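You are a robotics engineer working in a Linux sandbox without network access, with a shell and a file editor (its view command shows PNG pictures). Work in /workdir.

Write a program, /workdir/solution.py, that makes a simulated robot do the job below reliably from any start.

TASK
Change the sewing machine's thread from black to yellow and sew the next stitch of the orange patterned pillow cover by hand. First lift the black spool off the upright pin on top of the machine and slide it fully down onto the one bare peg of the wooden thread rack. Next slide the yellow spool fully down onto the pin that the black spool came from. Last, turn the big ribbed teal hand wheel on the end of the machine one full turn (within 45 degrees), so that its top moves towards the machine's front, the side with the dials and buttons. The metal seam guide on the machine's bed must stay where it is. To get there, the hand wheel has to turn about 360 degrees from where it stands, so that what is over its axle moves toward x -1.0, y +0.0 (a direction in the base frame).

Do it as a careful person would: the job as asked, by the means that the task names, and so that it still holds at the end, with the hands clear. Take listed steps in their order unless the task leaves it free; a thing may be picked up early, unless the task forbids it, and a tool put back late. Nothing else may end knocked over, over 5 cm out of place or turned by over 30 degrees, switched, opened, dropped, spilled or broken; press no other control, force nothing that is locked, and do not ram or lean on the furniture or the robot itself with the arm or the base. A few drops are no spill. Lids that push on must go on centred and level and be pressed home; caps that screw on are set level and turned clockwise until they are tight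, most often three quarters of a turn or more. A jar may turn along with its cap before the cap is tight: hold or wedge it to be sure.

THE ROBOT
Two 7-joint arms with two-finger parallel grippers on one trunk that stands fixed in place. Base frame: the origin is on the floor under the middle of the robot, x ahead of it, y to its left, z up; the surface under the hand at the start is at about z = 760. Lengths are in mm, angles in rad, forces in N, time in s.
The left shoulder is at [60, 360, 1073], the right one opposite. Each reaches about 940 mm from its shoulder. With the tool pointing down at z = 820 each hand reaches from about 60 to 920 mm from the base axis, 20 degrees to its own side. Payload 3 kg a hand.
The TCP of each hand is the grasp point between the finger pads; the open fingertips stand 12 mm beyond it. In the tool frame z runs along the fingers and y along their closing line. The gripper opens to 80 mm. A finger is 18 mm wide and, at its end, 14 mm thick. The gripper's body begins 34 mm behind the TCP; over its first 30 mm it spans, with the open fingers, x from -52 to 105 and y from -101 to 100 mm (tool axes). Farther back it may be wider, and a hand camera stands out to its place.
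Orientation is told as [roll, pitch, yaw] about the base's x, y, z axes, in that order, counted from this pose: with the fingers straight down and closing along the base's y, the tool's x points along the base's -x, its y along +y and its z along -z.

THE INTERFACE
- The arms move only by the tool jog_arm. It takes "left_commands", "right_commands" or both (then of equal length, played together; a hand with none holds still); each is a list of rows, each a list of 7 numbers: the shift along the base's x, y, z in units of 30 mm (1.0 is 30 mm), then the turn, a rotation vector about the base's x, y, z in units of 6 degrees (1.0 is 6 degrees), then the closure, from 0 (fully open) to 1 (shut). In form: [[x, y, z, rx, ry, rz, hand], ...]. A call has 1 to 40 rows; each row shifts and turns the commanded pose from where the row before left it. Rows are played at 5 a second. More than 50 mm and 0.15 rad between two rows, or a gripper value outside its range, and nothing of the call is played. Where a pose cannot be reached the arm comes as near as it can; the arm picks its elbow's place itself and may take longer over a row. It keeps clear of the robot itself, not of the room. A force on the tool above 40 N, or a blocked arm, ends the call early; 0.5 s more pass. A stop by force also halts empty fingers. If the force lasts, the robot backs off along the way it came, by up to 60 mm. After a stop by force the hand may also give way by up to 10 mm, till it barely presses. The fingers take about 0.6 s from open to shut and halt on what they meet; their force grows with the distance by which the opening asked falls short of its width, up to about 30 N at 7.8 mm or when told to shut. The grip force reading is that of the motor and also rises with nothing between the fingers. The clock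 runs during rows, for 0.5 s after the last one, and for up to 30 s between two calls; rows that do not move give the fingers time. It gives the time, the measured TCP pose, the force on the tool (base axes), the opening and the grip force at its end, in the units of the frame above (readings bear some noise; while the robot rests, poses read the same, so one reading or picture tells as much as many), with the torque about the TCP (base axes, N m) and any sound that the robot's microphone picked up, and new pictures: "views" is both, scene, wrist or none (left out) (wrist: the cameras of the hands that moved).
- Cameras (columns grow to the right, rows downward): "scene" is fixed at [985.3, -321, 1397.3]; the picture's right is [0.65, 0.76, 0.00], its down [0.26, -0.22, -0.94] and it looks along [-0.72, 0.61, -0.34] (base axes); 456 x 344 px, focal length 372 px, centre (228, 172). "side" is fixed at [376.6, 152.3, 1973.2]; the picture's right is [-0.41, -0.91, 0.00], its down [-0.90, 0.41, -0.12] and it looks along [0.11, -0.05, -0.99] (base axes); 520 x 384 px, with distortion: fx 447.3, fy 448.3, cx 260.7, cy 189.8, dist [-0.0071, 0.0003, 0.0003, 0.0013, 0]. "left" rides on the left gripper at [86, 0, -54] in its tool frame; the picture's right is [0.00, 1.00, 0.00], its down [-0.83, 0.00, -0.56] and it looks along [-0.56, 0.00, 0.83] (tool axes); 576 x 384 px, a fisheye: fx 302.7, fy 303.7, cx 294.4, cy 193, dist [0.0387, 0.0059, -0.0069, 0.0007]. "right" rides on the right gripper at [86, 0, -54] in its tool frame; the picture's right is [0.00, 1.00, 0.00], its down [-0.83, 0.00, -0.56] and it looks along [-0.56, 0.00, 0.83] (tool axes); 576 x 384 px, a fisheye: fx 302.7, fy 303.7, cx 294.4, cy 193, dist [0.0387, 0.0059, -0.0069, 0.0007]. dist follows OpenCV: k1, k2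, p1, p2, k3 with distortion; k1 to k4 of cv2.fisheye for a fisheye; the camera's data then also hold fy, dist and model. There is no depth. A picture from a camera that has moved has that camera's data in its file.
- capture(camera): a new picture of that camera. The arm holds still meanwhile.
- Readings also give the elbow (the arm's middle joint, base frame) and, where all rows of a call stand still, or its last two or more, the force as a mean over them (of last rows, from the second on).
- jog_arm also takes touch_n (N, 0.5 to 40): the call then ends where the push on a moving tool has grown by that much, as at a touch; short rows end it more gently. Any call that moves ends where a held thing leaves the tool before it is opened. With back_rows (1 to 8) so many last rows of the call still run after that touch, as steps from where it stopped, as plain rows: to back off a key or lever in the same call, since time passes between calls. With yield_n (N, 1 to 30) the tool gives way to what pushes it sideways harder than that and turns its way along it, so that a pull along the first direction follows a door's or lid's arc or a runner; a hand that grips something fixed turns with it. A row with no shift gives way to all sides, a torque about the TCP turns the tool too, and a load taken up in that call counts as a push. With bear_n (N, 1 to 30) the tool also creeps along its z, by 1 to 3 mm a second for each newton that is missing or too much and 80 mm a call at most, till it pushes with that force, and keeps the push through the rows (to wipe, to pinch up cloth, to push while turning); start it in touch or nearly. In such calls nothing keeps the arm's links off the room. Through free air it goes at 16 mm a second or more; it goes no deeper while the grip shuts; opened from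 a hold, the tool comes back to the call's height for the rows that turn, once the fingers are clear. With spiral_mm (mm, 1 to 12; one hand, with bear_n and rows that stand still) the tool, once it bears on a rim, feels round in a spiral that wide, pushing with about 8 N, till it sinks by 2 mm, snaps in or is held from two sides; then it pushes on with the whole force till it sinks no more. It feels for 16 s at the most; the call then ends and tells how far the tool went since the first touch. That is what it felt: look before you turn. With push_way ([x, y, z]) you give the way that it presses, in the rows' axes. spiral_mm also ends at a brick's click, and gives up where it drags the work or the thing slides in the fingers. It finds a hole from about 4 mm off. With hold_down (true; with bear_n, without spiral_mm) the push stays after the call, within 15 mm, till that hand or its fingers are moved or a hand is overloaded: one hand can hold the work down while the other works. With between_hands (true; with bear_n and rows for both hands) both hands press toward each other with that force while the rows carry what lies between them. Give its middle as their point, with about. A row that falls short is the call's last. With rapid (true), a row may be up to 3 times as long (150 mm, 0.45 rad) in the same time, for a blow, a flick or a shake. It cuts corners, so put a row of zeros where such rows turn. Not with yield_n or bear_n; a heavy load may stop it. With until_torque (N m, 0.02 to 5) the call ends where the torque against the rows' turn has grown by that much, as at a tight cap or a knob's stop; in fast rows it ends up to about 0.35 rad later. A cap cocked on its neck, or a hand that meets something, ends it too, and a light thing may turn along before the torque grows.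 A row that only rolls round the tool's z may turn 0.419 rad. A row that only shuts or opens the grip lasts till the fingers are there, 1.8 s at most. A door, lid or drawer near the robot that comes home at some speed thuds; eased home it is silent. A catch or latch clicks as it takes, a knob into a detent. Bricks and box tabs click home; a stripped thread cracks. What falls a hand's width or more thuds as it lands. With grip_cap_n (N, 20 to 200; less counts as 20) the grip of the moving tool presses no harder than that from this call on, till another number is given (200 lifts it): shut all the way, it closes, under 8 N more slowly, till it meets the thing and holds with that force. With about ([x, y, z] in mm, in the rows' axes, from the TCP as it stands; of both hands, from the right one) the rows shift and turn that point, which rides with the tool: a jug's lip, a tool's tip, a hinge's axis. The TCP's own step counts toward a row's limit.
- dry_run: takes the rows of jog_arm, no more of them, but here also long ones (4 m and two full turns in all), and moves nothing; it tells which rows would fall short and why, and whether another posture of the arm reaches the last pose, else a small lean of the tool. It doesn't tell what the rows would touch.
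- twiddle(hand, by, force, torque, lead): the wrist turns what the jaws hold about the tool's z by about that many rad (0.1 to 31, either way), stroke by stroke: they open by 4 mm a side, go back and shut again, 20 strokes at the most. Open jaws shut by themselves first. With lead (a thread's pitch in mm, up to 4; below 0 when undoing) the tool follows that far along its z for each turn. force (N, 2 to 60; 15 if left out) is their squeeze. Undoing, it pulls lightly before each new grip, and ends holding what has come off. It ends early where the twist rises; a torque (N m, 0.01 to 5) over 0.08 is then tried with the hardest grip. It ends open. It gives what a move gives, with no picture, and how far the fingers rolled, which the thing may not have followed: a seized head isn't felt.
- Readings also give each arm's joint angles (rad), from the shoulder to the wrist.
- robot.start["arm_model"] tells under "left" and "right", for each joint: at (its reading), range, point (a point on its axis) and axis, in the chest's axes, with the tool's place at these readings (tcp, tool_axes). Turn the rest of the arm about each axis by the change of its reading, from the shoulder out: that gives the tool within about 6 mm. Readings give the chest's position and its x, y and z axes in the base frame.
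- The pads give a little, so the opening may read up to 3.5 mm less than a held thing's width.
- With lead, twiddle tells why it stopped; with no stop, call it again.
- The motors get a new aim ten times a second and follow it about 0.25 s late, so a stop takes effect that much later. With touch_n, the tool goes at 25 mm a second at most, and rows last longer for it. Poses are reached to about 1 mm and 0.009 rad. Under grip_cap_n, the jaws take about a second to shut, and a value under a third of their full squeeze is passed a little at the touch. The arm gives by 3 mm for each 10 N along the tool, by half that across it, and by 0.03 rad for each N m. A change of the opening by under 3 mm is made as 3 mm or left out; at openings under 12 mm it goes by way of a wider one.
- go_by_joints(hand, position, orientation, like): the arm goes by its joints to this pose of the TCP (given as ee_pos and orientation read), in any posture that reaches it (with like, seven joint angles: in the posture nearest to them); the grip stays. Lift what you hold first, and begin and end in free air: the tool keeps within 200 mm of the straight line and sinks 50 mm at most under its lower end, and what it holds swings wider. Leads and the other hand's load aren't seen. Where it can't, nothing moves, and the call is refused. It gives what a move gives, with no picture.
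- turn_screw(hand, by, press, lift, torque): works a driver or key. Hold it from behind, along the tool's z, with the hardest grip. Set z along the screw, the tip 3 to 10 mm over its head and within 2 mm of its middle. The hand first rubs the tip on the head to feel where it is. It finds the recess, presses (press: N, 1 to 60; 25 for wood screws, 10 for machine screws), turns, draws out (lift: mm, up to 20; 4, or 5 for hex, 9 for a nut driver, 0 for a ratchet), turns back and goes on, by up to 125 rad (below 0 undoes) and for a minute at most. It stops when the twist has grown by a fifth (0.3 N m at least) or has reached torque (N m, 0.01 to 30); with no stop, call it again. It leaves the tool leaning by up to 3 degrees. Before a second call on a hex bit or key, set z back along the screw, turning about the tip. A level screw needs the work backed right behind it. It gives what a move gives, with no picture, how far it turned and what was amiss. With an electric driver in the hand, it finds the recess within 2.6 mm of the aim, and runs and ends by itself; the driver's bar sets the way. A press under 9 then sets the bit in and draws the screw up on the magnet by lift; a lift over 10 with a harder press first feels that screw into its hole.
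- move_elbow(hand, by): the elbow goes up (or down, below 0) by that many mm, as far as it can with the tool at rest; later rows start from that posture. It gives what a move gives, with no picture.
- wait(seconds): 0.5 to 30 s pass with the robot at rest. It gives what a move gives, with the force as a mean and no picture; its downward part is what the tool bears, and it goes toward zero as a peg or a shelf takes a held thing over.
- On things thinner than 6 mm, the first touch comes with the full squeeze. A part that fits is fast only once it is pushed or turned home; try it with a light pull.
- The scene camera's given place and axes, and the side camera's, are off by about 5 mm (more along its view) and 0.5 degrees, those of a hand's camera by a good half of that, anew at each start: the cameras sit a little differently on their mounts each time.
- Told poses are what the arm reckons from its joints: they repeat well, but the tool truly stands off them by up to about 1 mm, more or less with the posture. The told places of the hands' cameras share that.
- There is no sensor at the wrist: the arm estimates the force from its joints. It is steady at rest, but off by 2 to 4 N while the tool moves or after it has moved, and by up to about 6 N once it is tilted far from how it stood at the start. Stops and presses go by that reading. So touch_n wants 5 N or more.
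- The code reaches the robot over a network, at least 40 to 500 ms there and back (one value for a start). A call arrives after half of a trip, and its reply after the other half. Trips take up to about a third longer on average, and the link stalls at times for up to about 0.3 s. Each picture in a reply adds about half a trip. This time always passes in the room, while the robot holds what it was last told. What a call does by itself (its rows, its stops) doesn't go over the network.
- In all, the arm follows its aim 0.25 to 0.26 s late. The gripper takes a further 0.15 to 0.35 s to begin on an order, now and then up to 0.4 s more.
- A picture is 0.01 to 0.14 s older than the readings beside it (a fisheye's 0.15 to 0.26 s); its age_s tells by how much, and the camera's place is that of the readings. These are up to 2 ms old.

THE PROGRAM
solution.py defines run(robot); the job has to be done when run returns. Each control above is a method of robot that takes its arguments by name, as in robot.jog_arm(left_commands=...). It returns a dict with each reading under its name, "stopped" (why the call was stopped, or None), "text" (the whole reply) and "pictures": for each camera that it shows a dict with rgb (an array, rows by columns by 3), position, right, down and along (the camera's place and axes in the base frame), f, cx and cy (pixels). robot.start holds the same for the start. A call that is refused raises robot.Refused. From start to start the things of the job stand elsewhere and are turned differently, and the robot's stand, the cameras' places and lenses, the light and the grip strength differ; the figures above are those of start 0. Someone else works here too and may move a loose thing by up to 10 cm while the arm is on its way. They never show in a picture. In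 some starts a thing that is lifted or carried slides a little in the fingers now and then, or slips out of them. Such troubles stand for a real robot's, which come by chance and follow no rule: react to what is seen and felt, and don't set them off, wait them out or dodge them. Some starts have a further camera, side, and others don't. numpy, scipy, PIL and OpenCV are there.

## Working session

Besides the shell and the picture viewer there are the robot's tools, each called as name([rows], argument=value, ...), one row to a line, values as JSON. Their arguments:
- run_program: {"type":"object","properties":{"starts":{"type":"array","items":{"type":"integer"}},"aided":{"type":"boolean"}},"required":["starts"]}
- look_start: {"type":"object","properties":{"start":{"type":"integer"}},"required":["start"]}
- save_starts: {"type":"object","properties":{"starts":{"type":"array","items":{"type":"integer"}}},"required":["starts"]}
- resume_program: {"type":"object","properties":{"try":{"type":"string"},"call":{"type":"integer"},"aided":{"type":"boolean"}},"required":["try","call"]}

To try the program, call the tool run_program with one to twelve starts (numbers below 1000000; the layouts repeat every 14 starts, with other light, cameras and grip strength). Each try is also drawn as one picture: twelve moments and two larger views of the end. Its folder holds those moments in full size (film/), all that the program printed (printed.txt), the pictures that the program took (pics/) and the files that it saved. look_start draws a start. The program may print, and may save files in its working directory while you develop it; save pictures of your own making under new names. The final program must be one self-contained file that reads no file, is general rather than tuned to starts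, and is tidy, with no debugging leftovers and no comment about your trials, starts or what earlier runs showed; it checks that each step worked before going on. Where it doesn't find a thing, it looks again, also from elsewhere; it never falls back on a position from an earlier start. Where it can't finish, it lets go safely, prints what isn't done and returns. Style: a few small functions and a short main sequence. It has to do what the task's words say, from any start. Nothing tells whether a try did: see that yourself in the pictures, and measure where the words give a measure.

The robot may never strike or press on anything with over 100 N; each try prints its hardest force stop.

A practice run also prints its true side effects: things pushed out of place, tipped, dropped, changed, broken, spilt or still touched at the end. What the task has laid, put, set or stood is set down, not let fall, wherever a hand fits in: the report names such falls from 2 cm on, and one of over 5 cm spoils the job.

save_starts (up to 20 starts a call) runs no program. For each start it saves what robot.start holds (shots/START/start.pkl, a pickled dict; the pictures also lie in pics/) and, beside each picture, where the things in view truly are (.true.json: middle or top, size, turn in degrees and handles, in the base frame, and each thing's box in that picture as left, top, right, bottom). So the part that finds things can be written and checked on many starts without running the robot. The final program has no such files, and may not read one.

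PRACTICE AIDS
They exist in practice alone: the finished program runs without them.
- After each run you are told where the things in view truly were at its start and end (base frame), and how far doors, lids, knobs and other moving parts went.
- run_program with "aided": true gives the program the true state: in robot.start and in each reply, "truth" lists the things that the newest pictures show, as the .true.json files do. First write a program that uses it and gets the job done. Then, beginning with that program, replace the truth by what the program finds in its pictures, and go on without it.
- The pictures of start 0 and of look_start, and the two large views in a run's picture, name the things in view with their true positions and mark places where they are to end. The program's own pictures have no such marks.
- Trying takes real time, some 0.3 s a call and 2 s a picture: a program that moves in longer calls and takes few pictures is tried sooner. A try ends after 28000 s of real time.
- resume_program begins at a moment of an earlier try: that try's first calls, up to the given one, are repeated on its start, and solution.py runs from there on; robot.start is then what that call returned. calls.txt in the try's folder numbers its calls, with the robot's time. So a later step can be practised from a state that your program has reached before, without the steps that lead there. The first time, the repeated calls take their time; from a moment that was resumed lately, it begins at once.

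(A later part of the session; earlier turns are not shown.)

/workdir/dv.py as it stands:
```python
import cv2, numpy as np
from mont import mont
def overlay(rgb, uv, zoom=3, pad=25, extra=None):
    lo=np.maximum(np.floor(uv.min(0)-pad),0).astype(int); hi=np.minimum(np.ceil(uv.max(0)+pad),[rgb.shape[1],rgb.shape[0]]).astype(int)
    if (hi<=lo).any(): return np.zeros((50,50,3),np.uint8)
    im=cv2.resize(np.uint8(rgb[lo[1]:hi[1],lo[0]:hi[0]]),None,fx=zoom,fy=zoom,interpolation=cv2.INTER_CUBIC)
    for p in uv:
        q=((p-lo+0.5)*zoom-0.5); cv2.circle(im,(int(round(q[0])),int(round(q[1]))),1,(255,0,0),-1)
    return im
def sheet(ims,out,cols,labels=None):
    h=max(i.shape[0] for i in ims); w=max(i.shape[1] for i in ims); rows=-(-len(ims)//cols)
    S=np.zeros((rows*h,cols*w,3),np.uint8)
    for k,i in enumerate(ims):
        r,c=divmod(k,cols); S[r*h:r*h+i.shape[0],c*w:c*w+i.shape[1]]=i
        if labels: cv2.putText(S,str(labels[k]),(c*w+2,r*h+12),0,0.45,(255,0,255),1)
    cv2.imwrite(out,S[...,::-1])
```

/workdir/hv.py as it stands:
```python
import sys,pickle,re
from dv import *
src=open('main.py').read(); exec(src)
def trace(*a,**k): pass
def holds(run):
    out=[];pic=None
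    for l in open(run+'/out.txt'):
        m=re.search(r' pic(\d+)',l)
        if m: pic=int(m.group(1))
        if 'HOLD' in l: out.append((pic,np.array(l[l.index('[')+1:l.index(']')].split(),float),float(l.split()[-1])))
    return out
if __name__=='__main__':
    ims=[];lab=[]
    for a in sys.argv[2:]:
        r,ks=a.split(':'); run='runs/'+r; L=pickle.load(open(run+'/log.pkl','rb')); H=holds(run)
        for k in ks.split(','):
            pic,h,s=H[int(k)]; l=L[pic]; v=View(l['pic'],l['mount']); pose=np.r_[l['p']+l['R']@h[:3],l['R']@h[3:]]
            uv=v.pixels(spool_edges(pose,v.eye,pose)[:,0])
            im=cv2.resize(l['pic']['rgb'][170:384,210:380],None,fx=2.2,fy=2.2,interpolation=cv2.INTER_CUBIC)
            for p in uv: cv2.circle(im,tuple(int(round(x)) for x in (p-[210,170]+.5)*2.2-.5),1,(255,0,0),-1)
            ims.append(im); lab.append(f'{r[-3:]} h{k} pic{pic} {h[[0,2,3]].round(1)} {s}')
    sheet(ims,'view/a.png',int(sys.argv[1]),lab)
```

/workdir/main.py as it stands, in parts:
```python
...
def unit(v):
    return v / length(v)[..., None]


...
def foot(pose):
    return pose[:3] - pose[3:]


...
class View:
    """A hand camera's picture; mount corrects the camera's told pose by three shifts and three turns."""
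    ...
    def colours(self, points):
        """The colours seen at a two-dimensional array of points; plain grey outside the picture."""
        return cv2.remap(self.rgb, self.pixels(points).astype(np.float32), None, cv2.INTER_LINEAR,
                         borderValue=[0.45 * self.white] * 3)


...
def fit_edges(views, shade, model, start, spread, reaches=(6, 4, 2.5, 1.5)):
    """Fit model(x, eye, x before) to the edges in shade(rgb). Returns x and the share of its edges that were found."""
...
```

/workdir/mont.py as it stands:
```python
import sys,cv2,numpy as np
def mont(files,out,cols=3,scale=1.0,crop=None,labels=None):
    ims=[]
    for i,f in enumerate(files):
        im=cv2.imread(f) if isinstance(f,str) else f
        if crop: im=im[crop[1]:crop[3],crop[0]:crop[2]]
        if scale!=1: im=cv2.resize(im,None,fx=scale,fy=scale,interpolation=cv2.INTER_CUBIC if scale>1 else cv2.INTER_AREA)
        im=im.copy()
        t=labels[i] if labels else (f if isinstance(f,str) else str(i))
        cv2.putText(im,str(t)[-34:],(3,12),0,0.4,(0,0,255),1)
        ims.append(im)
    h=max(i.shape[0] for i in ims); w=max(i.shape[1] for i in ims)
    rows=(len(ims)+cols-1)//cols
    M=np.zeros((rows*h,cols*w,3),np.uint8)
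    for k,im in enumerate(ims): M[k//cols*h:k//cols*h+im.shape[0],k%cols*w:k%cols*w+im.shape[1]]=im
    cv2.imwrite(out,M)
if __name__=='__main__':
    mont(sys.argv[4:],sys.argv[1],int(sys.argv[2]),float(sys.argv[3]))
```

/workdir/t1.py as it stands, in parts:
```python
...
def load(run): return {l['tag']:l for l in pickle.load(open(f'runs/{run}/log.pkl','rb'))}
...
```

View /workdir/view/a.png

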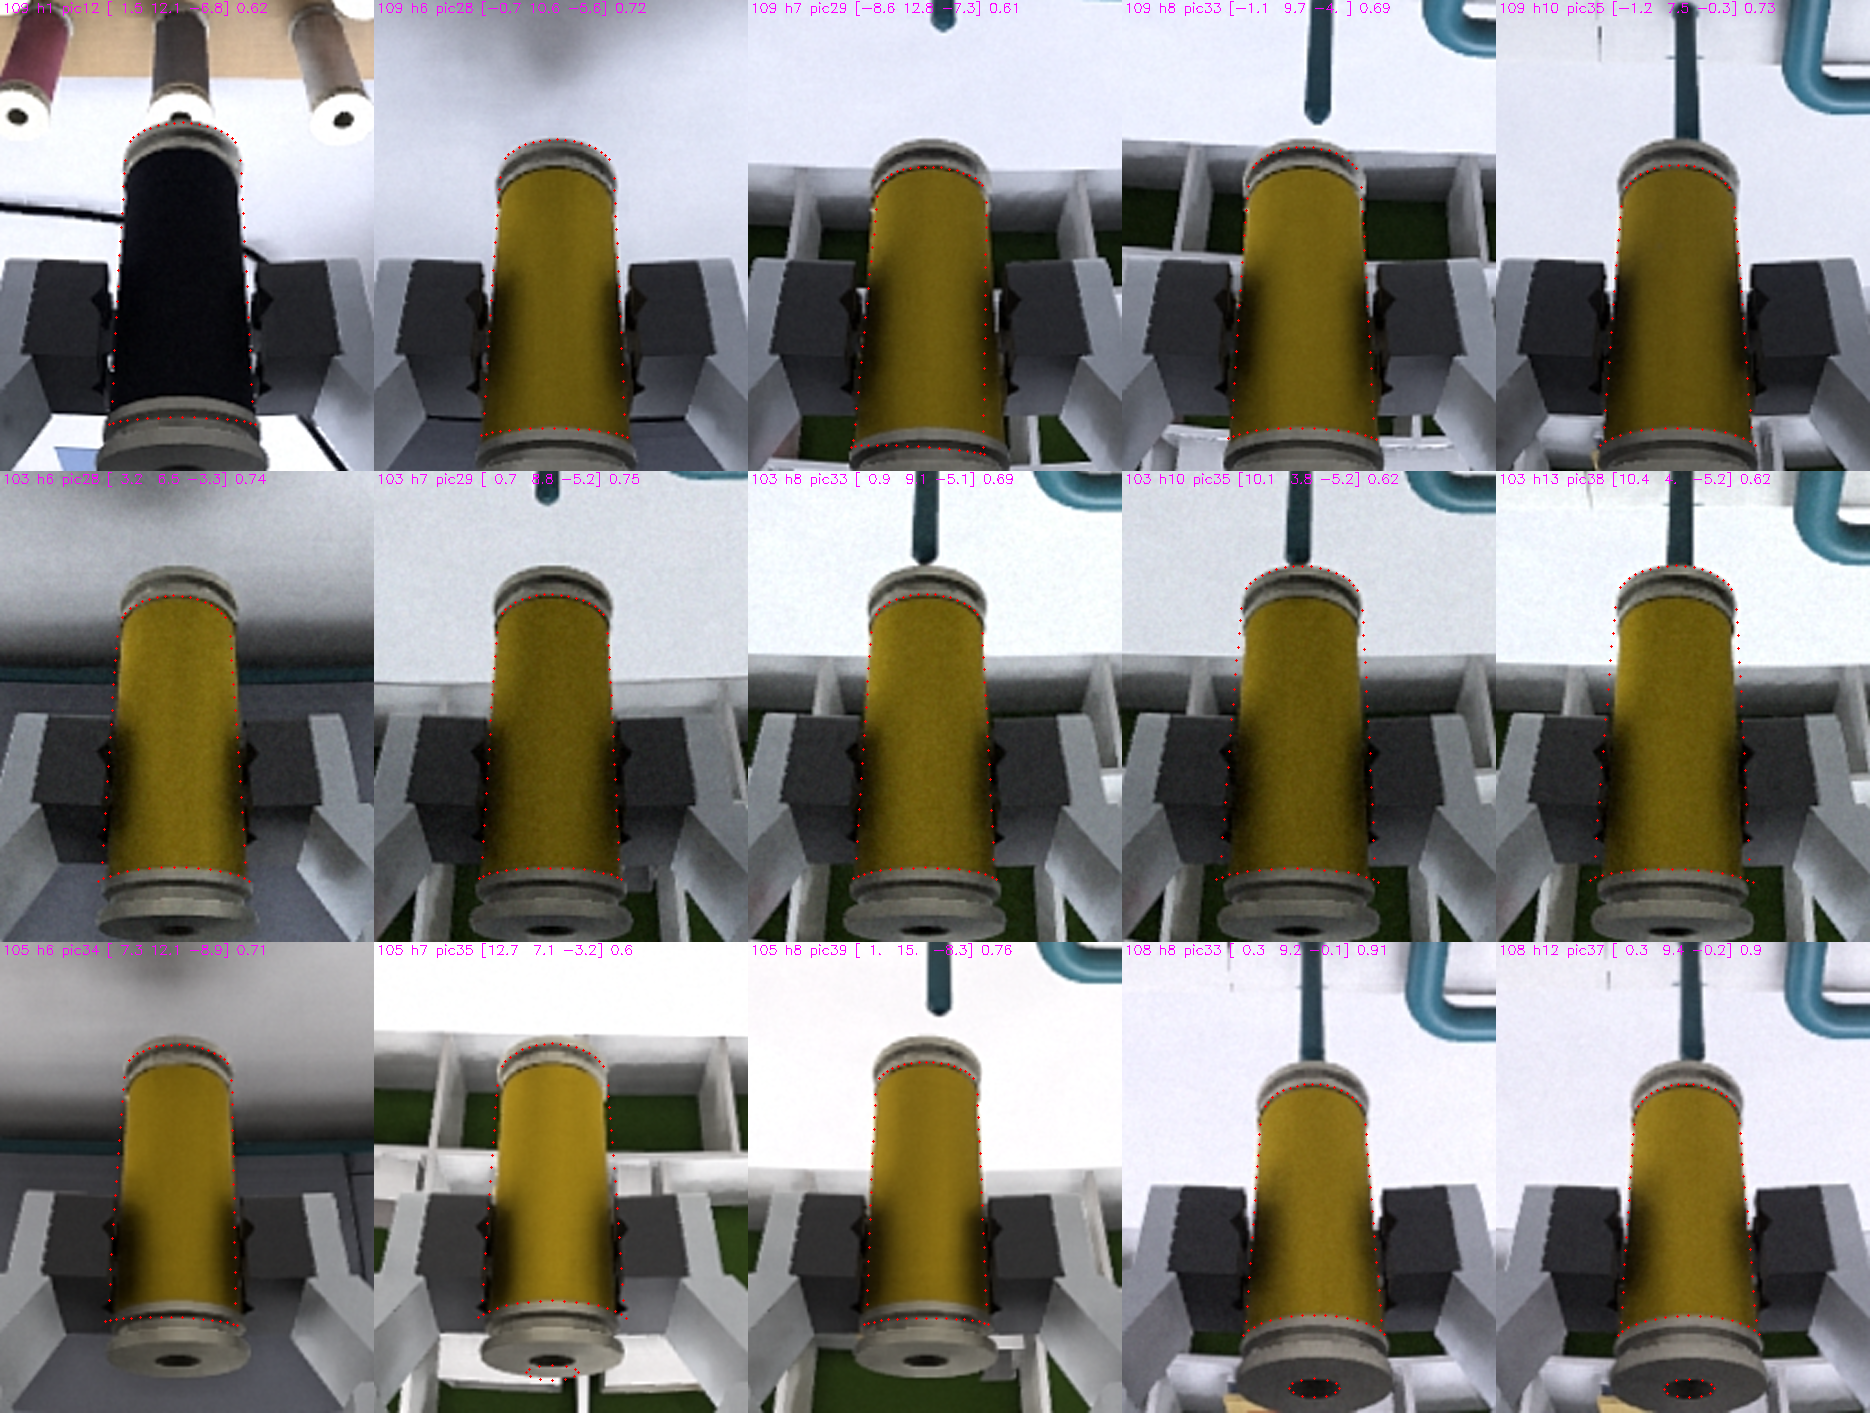

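```bash
cd /workdir && cut -c1-420 runs/003_start0/printed.txt | grep -n -i -E 'spiral|feel|felt|sank|sink' | head -12; grep -n -B2 -A8 spiral runs/003_start0/solution.py | head -50
python - <<'EOF'
import pickle
from dv import *
L=pickle.load(open('runs/003_start0/log.pkl','rb')); print([l['tag'] for l in L])
ims=[];lab=[]
for l in L:
    if l['w']<30:
        ims.append(cv2.resize(l['pic']['rgb'][120:384,200:390],None,fx=1.6,fy=1.6)); lab.append(l['tag'])
        for t in l['truth'] or []:
            if t['name']=='thread spool' and np.linalg.norm(np.array(t['centre'])-l['p'])<60: print(l['tag'],((np.array(t['centre'])-l['p'])@l['R']).round(1),t.get('tilt'),l['w'])
sheet(ims,'view/a.png',6,lab)
EOF
```

```text
10:spiral t 37.8 p [307.4  50.4 836.2] F [ 0.3 -2.1  9.2] M [-0.01  0.14  0.04] w 19.0 
22:spiral t 72.2 p [ 621.7  323.7 1143. ] F [ 3.6 -4.7  9.5] M [-0.22  0.21 -0.01] w 19.8 
42-    L.move([top[0],top[1],top[2]+42+15],DOWN); L.snap(tag+'_above')
43-    L.move([top[0],top[1],top[2]+42+3],DOWN,step=5)
44:    L.jog([[0]*6+[L.c]]*2,bear_n=8,spiral_mm=4); L.show('spiral'); print(extra(L.r)); L.snap(tag+'_sp')
45-    print('bottom above seat',L.p[2]-42-base)
46-    L.grip(40); L.move(L.p+[0,0,80],DOWN,step=20); L.snap(tag+'_done')
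47-def run(robot):
48-    T=robot.start['truth']
49-    pin=np.array([t['top'] for t in T if t['name']=='spool pin'][0])
50-    peg=np.array([t['top'] for t in T if 'peg' in t['name']][0])
51-    yel=np.array([t['centre'] for t in T if t['name']=='thread spool' and t['centre'][2]<900][0])
52-    wh=np.array([t['centre'] for t in T if t['name']=='hand wheel'][0])
['peg_above', 'peg_sp', 'peg_done', 'yel', 'yelheld', 'pin_above', 'pin_sp', 'pin_done', 'w200', 'w100', 'w50', 'scene']Traceback (most recent call last):
  File "<stdin>", line 6, in <module>
KeyError: 'w'
```

View /workdir/view/a.png

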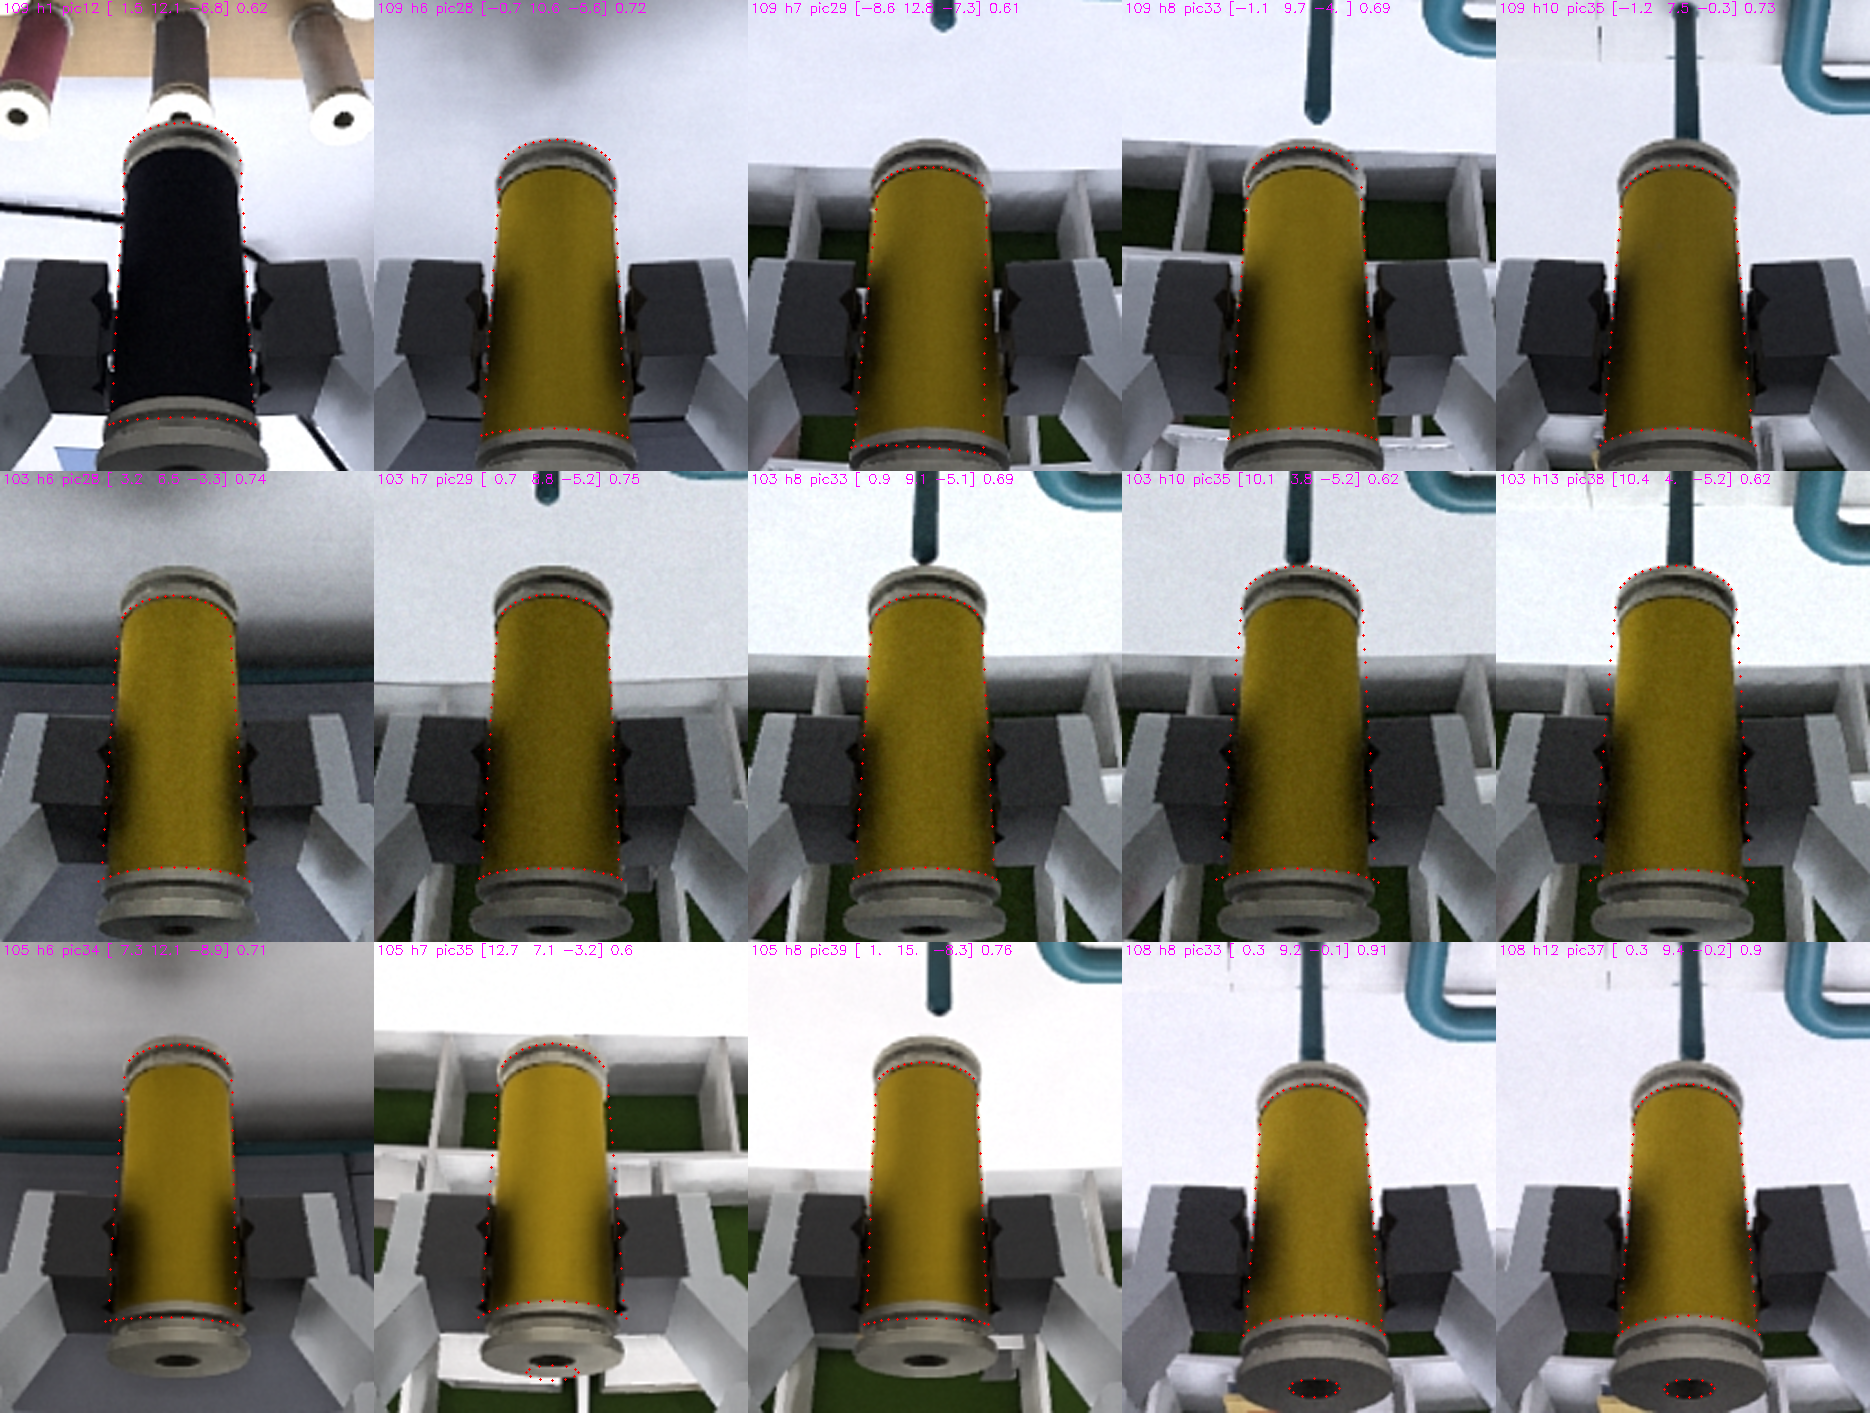

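```bash
cd /workdir && sed -n '8,13p;20,25p' runs/003_start0/printed.txt | cut -c1-520
python - <<'EOF'
import pickle
from dv import *
L=pickle.load(open('runs/003_start0/log.pkl','rb')); print(L[0].keys())
ims=[];lab=[]
for l in L:
    if l['tag'] in('peg_above','peg_sp','yelheld','pin_above','pin_sp'):
        ims.append(cv2.resize(l['pic']['rgb'][120:384,200:390],None,fx=1.5,fy=1.5)); lab.append(l['tag'])
        for t in l.get('truth') or []:
            if t['name']=='thread spool' and np.linalg.norm(np.array(t['centre'])-l['p'])<60: print(l['tag'],((np.array(t['centre'])-l['p'])@l['R']).round(1),t.get('tilt'))
sheet(ims,'view/b.png',5,lab)
EOF
```

```text
move [0.  0.6 0.8] t 17.5 p [308.   50.6 872.8] F [-0.2  1.7  0.8] M [-0.35  0.13  0.1 ] w 20.0 
move [ 0.   0.1 -0.9] t 18.9 p [308.   50.1 859.1] F [-0.7  0.5 -0.6] M [ 0.04 -0.06 -0.06] w 20.0 
spiral t 37.8 p [307.4  50.4 836.2] F [ 0.3 -2.1  9.2] M [-0.01  0.14  0.04] w 19.0 
["left joints allow a turn about the tool's z of: [5.411, -1.047]", 'the left tool went since the first touch: [-0.4, 0.3, -0.7]']
bottom above seat 21.200000000000045
grip t 40.0 p [307.3  50.4 836.2] F [ 0.8  0.8 -2.5] M [-0.16  0.18 -0.02] w 40.0 
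move [-0.8 -0.1  0.2] t 53.6 p [ 621.2  323.9 1159.2] F [ 1.9  0.3 -1.6] M [0.1  0.14 0.11] w 20.5 
move [ 0.7 -0.1 -0.9] t 55.0 p [ 622.7  323.9 1146.1] F [-0.2  0.  -1.1] M [-0.05 -0.04  0.09] w 20.5 
spiral t 72.2 p [ 621.7  323.7 1143. ] F [ 3.6 -4.7  9.5] M [-0.22  0.21 -0.01] w 19.8 
["left joints allow a turn about the tool's z of: [3.665, -1.92]", 'the left tool went since the first touch: [-0.7, -0.2, -1.2]']
bottom above seat 47.0
grip t 74.4 p [ 621.7  323.8 1143. ] F [ 2.3  0.3 -1.1] M [-0.11  0.2  -0.02] w 39.8 
dict_keys(['tag', 'pic', 'p', 'R', 'truth'])
peg_above [ 1.1 -0.5 34.8] 1
peg_sp [-0.6 -0.3 34.2] 0
yelheld [-0.3 -0.2 13.3] 0
pin_above [-0.8 -0.9 13.2] 0
pin_sp [-1.2 -0.6 12. ] 1
```

View /workdir/view/b.png

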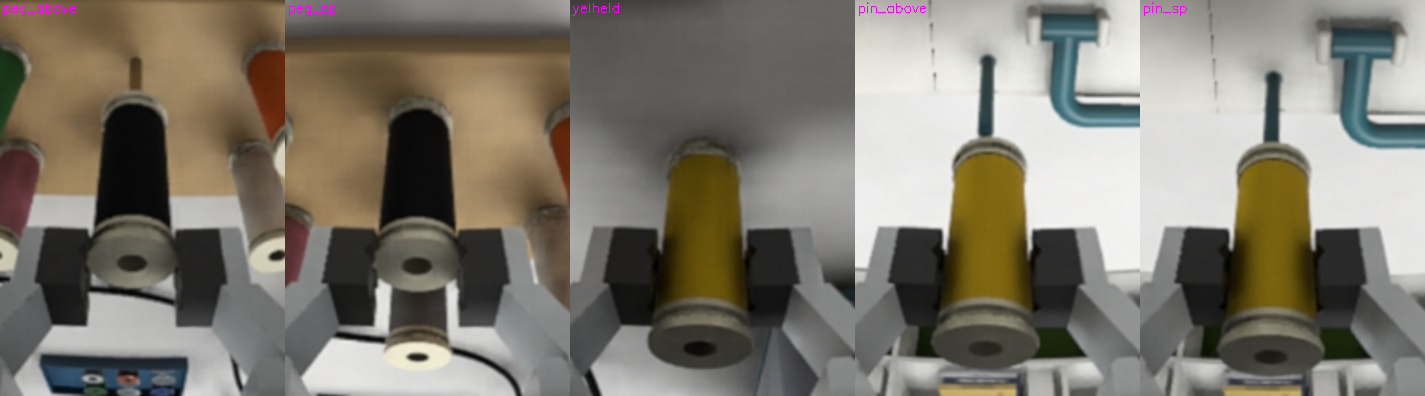

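```bash
cd /workdir
cat > t10.py <<'EOF'
import sys,pickle,glob,re
src=open('main.py').read(); exec(src)
np.set_printoptions(precision=2,suppress=True,linewidth=200)
def trace(*a,**k): pass
D=[]
for run in sorted(glob.glob('runs/00[78]*')):
    L=pickle.load(open(run+'/log.pkl','rb')); txt=open(run+'/out.txt').read().split('\n')
    fail={}; bad=False
    for l in txt:
        m=re.search(r' pic(\d+)',l)
        if m: fail[int(m.group(1))]=bad
        if l.strip().startswith('lag') and float(l.split()[-1])>1.5: bad=True
        m=re.search(r' w (\d+\.\d)',l)
        if m and float(m.group(1))>26: bad=False
    ref=None;g=0
    for k,l in enumerate(L):
        if l['hold'] is None: ref=None; continue
        if l['w']<12: continue
        if ref is None:
            ref=l['hold'].copy(); g+=1
            v=View(l['pic'],l['mount']); c=v.colours((l['p']+l['R']@(ref[:3]+[9,0,0]))[None,None])[0,0]; col='yellow' if c[0]>2*c[2] and c[0]>50 else 'black'
        D.append(dict(run=run[-3:],k=k,g=g,l=l,ref=ref,col=col,bad=fail[k]))
pickle.dump(D,open('held.pkl','wb')); print(len(D),sum(d['bad'] for d in D))
EOF
python t10.py
cat > t11.py <<'EOF'
import sys,pickle,itertools
src=open('main.py').read(); exec(src)
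np.set_printoptions(precision=2,suppress=True,linewidth=220)
def trace(*a,**k): pass
D=[d for d in pickle.load(open('held.pkl','rb')) if not d['bad']]
def test(name,shade,spread,reaches,col):
    print('==',name,col); E=[]
    for key,grp in itertools.groupby([d for d in D if d['col']==col],lambda d:(d['run'],d['g'])):
        e=[]
        for d in grp:
            l=d['l']; v=View(l['pic'],l['mount']); h=d['ref']; pose=np.r_[l['p']+l['R']@h[:3],l['R']@h[3:]]
            x,s=fit_edges([v],shade,spool_edges,pose,spread,reaches); x[3:]=28*unit(x[3:])
            e.append(np.r_[(foot(x)-foot(pose))@l['R'],((x-pose)[3:]@l['R'])[0],s])
        e=np.array(e); E.append(np.r_[e.mean(0),e.std(0)[:4],e[:,4].min()])
        if VERB: print(key,len(e),E[-1])
    E=np.array(E); print('mean',E.mean(0)); print('std ',E.std(0), 'min support',E[:,-1].min())
VERB=1
test('blue free',blue,10.0,(6,4,2.5,1.5),'yellow')
VERB=0
for k in (0.3,0.6,0.9): test(f'b-{k}r free',lambda c:c[...,2]-k*c[...,0]+100*k,10.0,(6,4,2.5,1.5),'yellow')
test('blue free',blue,10.0,(6,4,2.5,1.5),'black')
for sp in (0.3,0.15):
    S=np.array([sp,sp,10,sp,sp,sp])
    test(f'blue {sp}',blue,S,(4,2.5,1.5),'yellow'); test(f'b-.6r {sp}',lambda c:c[...,2]-.6*c[...,0]+60,S,(4,2.5,1.5),'yellow'); test(f'blue {sp}',blue,S,(4,2.5,1.5),'black')
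EOF
python t11.py
```

```text
224 38
== blue free yellow
('rt0', 2) 8 [ 0.45  0.23  0.13 -0.21  0.84  0.18  0.14  0.21  0.08  0.81]
('101', 2) 8 [ 0.08  0.7   0.17 -0.19  0.91  0.24  0.14  0.13  0.07  0.88]
('102', 2) 8 [ 0.16  0.15  0.11 -0.01  0.94  0.15  0.11  0.13  0.09  0.89]
('103', 2) 6 [ 1.66  0.4  -4.97  3.17  0.61  1.41  0.42  2.57  1.72  0.52]
('103', 3) 8 [-0.43  0.55 -0.83  0.31  0.9   0.12  0.1   0.18  0.06  0.86]
('105', 2) 6 [ 2.08 -0.02  1.26 -1.45  0.75  1.1   0.38  1.91  2.32  0.55]
('105', 3) 8 [ 1.39  0.04 -0.89  0.11  0.82  0.17  0.14  0.11  0.03  0.79]
('107', 2) 8 [ 0.48  0.81 -0.31 -0.38  0.76  0.1   0.18  0.16  0.06  0.75]
('108', 2) 6 [ 0.36  0.14 -0.01 -0.02  0.88  0.2   0.1   0.14  0.04  0.84]
('109', 2) 6 [ 1.95  1.06 -0.35 -1.98  0.67  1.12  0.48  0.18  0.71  0.6 ]
('109', 3) 8 [ 0.41  0.46 -0.36 -0.27  0.78  0.12  0.11  0.1   0.07  0.75]
('110', 2) 8 [ 0.2   0.47  0.25 -0.04  0.87  0.16  0.12  0.17  0.09  0.81]
('111', 2) 8 [ 0.25  0.84 -0.86  0.08  0.81  0.15  0.19  0.1   0.03  0.8 ]
mean [ 0.7   0.45 -0.51 -0.07  0.81  0.4   0.2   0.47  0.41  0.76]
std  [0.76 0.32 1.4  1.12 0.09 0.45 0.13 0.77 0.72 0.12] min support 0.5157790184020996
== b-0.3r free yellow
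mean [ 0.35  0.44 -0.08 -0.23  0.83  0.32  0.16  0.39  0.29  0.78]
std  [0.63 0.32 0.93 0.61 0.07 0.34 0.1  0.62 0.49 0.09] min support 0.5965505838394165
== b-0.6r free yellow
mean [ 0.1   0.43  0.1  -0.24  0.83  0.23  0.14  0.2   0.15  0.8 ]
std  [0.83 0.3  0.92 0.6  0.07 0.21 0.03 0.09 0.19 0.08] min support 0.6017748117446899
== b-0.9r free yellow
mean [-0.32  0.41  0.19 -0.11  0.79  0.17  0.15  0.22  0.1   0.76]
std  [1.04 0.3  0.75 0.88 0.06 0.05 0.06 0.06 0.05 0.08] min support 0.5608024001121521
== blue free black
mean [ 0.01  0.49 -0.2   0.03  0.94  0.19  0.16  0.2   0.09  0.91]
std  [0.25 0.21 0.24 0.18 0.06 0.05 0.03 0.07 0.05 0.06] min support 0.7875000238418579
== blue 0.3 yellow
mean [ 0.4   0.42 -0.09 -0.28  0.8   0.36  0.17  0.29  0.26  0.76]
std  [0.9  0.28 0.6  0.74 0.1  0.58 0.09 0.32 0.46 0.13] min support 0.4830695390701294
== b-.6r 0.3 yellow
mean [ 0.06  0.41  0.08 -0.2   0.82  0.25  0.15  0.26  0.2   0.78]
std  [0.77 0.28 0.69 0.67 0.09 0.27 0.07 0.25 0.36 0.1 ] min support 0.47316107153892517
== blue 0.3 black
mean [ 0.01  0.49 -0.21  0.03  0.94  0.18  0.16  0.18  0.08  0.91]
std  [0.21 0.21 0.2  0.14 0.06 0.05 0.03 0.04 0.03 0.06] min support 0.7875000238418579
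== blue 0.15 yellow
mean [ 0.42  0.41 -0.14 -0.29  0.8   0.3   0.17  0.26  0.24  0.75]
std  [0.72 0.27 0.47 0.7  0.11 0.41 0.08 0.22 0.43 0.14] min support 0.45446768403053284
== b-.6r 0.15 yellow
mean [ 0.1   0.42  0.03 -0.18  0.82  0.25  0.14  0.28  0.19  0.78]
std  [0.76 0.28 0.63 0.62 0.09 0.27 0.04 0.26 0.35 0.11] min support 0.46889257431030273
== blue 0.15 black
mean [-0.    0.49 -0.19  0.02  0.94  0.17  0.16  0.18  0.07  0.92]
std  [0.19 0.21 0.18 0.12 0.06 0.05 0.03 0.04 0.03 0.06] min support 0.7875000238418579
```

```bash
cd /workdir && for s in 101 102 103 105 107 108 109 110 111; do echo "== $s"; grep -E 'fit_spool' runs/008_start$s/out.txt | awk '{gsub(/[][]/," "); if ($4<800 && $4>770 && $2>410) print}' | head -3; done; python - <<'EOF'
import pickle,numpy as np
np.set_printoptions(precision=2,suppress=True)
seen=set()
for d in pickle.load(open('held.pkl','rb')):
    if (d['run'],d['g']) not in seen: seen.add((d['run'],d['g'])); print(d['run'],d['g'],d['col'],d['ref'],d['l']['w'])
EOF
```

```text
== 101
    fit_spool  528.98 295.45 789.32  -0.03   0.04  28.    0.93 1.00 fit#10
    fit_spool  528.7  295.71 789.34   0.09   0.04  28.    0.93 1.00 fit#11
== 102
    fit_spool  463.57 312.46 788.43   0.17  -0.03  28.    0.94 1.00 fit#10
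    fit_spool  463.21 312.25 788.76   0.03  -0.02  28.    0.95 1.00 fit#11
== 103
    fit_spool  441.54 227.35 788.21   0.32  -0.07  28.    0.77 1.00 fit#10
    fit_spool  443.65 226.84 787.51   1.36  -0.21  27.97  0.93 1.00 fit#11
== 105
    fit_spool  487.86 247.09 790.12  -0.52  -0.09  27.99  0.82 1.00 fit#10
    fit_spool  489.19 247.07 787.25   0.6   -0.12  27.99  0.85 1.00 fit#11
    fit_spool  430.64 205.46 787.97   0.18   0.06  28.    0.80 1.00 fit#67
== 107
    fit_spool  430.64 369.6  787.78  -0.     0.01  28.    0.87 1.00 fit#10
    fit_spool  430.13 369.46 788.28   0.06   0.05  28.    0.79 1.00 fit#11
== 108
    fit_spool  482.89 435.67 788.3    0.08   0.02  28.    0.92 1.00 fit#10
    fit_spool  482.43 435.61 788.58  -0.08  -0.    28.    0.90 1.00 fit#11
== 109
    fit_spool  426.43 513.48 784.78   2.7    0.18  27.87  0.69 0.77 fit#28
    fit_spool  425.59 513.74 784.98   5.06   0.41  27.54  0.75 0.75 fit#29
    fit_spool  431.2  297.22 787.06   0.11   0.03  28.    0.81 1.00 fit#69
== 110
    fit_spool  475.59 298.43 788.69   0.02  -0.01  28.    0.94 1.00 fit#18
    fit_spool  475.05 298.18 788.49  -0.07  -0.04  28.    0.93 1.00 fit#19
== 111
    fit_spool  470.23 305.01 789.     0.01  -0.02  28.    0.90 1.00 fit#10
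    fit_spool  470.19 304.81 789.76   0.02  -0.04  28.    0.96 1.00 fit#11
rt0 1 black [  0.27   0.     9.77   0.1    0.13 -28.  ] 21.3
rt0 2 yellow [  0.12   0.     9.86   0.07   0.05 -28.  ] 20.3
101 1 black [  0.57   0.    10.     0.2    0.08 -28.  ] 21.3
101 2 yellow [  0.02   0.     9.88   0.03   0.15 -28.  ] 21.1
102 1 black [ -0.18   0.    10.3   -0.16   0.1  -28.  ] 21.4
102 2 yellow [ -0.27   0.    10.47  -0.17   0.08 -28.  ] 21.2
103 1 black [  0.14   0.    11.23  -0.2   -0.15 -28.  ] 21.2
103 2 yellow [  1.23   0.     9.42  -5.22  -0.14 -27.51] 20.0
103 3 yellow [ -0.88   0.    10.88  -0.54  -0.17 -27.99] 20.8
105 1 black [ -0.16   0.    12.84  -0.07   0.01 -28.  ] 21.3
105 2 yellow [  1.77   0.    12.67  -4.36  -0.05 -27.66] 19.8
105 3 yellow [ -0.29   0.     9.83  -0.32   0.07 -28.  ] 19.8
107 1 black [ -0.11   0.    10.72  -0.05   0.02 -28.  ] 21.5
107 2 yellow [ -0.01   0.    10.02  -0.08   0.06 -28.  ] 21.5
108 1 black [  0.59   0.    10.76   0.06   0.01 -28.  ] 21.5
108 2 yellow [  0.     0.     9.3   -0.05   0.02 -28.  ] 21.2
109 1 black [ -0.29   0.    10.94   0.02   0.06 -28.  ] 21.3
109 2 yellow [ -0.89   0.    10.43  -2.81   0.14 -27.86] 21.3
109 3 yellow [ -0.33   0.    10.94  -0.05   0.03 -28.  ] 21.1
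110 1 black [ -0.51   0.    11.26  -0.     0.02 -28.  ] 21.4
110 2 yellow [ -0.09   0.    10.11  -0.02   0.01 -28.  ] 20.6
111 1 black [ -0.01   0.    10.08   0.26   0.01 -28.  ] 21.5
111 2 yellow [  0.45   0.    10.9    0.04  -0.02 -28.  ] 20.0
```

```bash
cd /workdir && python - <<'EOF'
import pickle
from dv import *
ims=[];lab=[]
for s,fs in ((109,(28,29)),(105,(10,11)),(103,(10,11))):
    run=f'runs/008_start{s}'; L=pickle.load(open(run+'/log.pkl','rb')); F=pickle.load(open(run+'/fits.pkl','rb'))
    for f in fs:
        for n,uv in F[f][1]:
            z=4 if len(F[f][1])>1 else 2
            ims.append(overlay(L[n]['pic']['rgb'],uv,z,12)); lab.append(f'{s} f{f} pic{n}')
sheet(ims,'view/a.png',6,lab)
EOF
```

```text
(no output)
```

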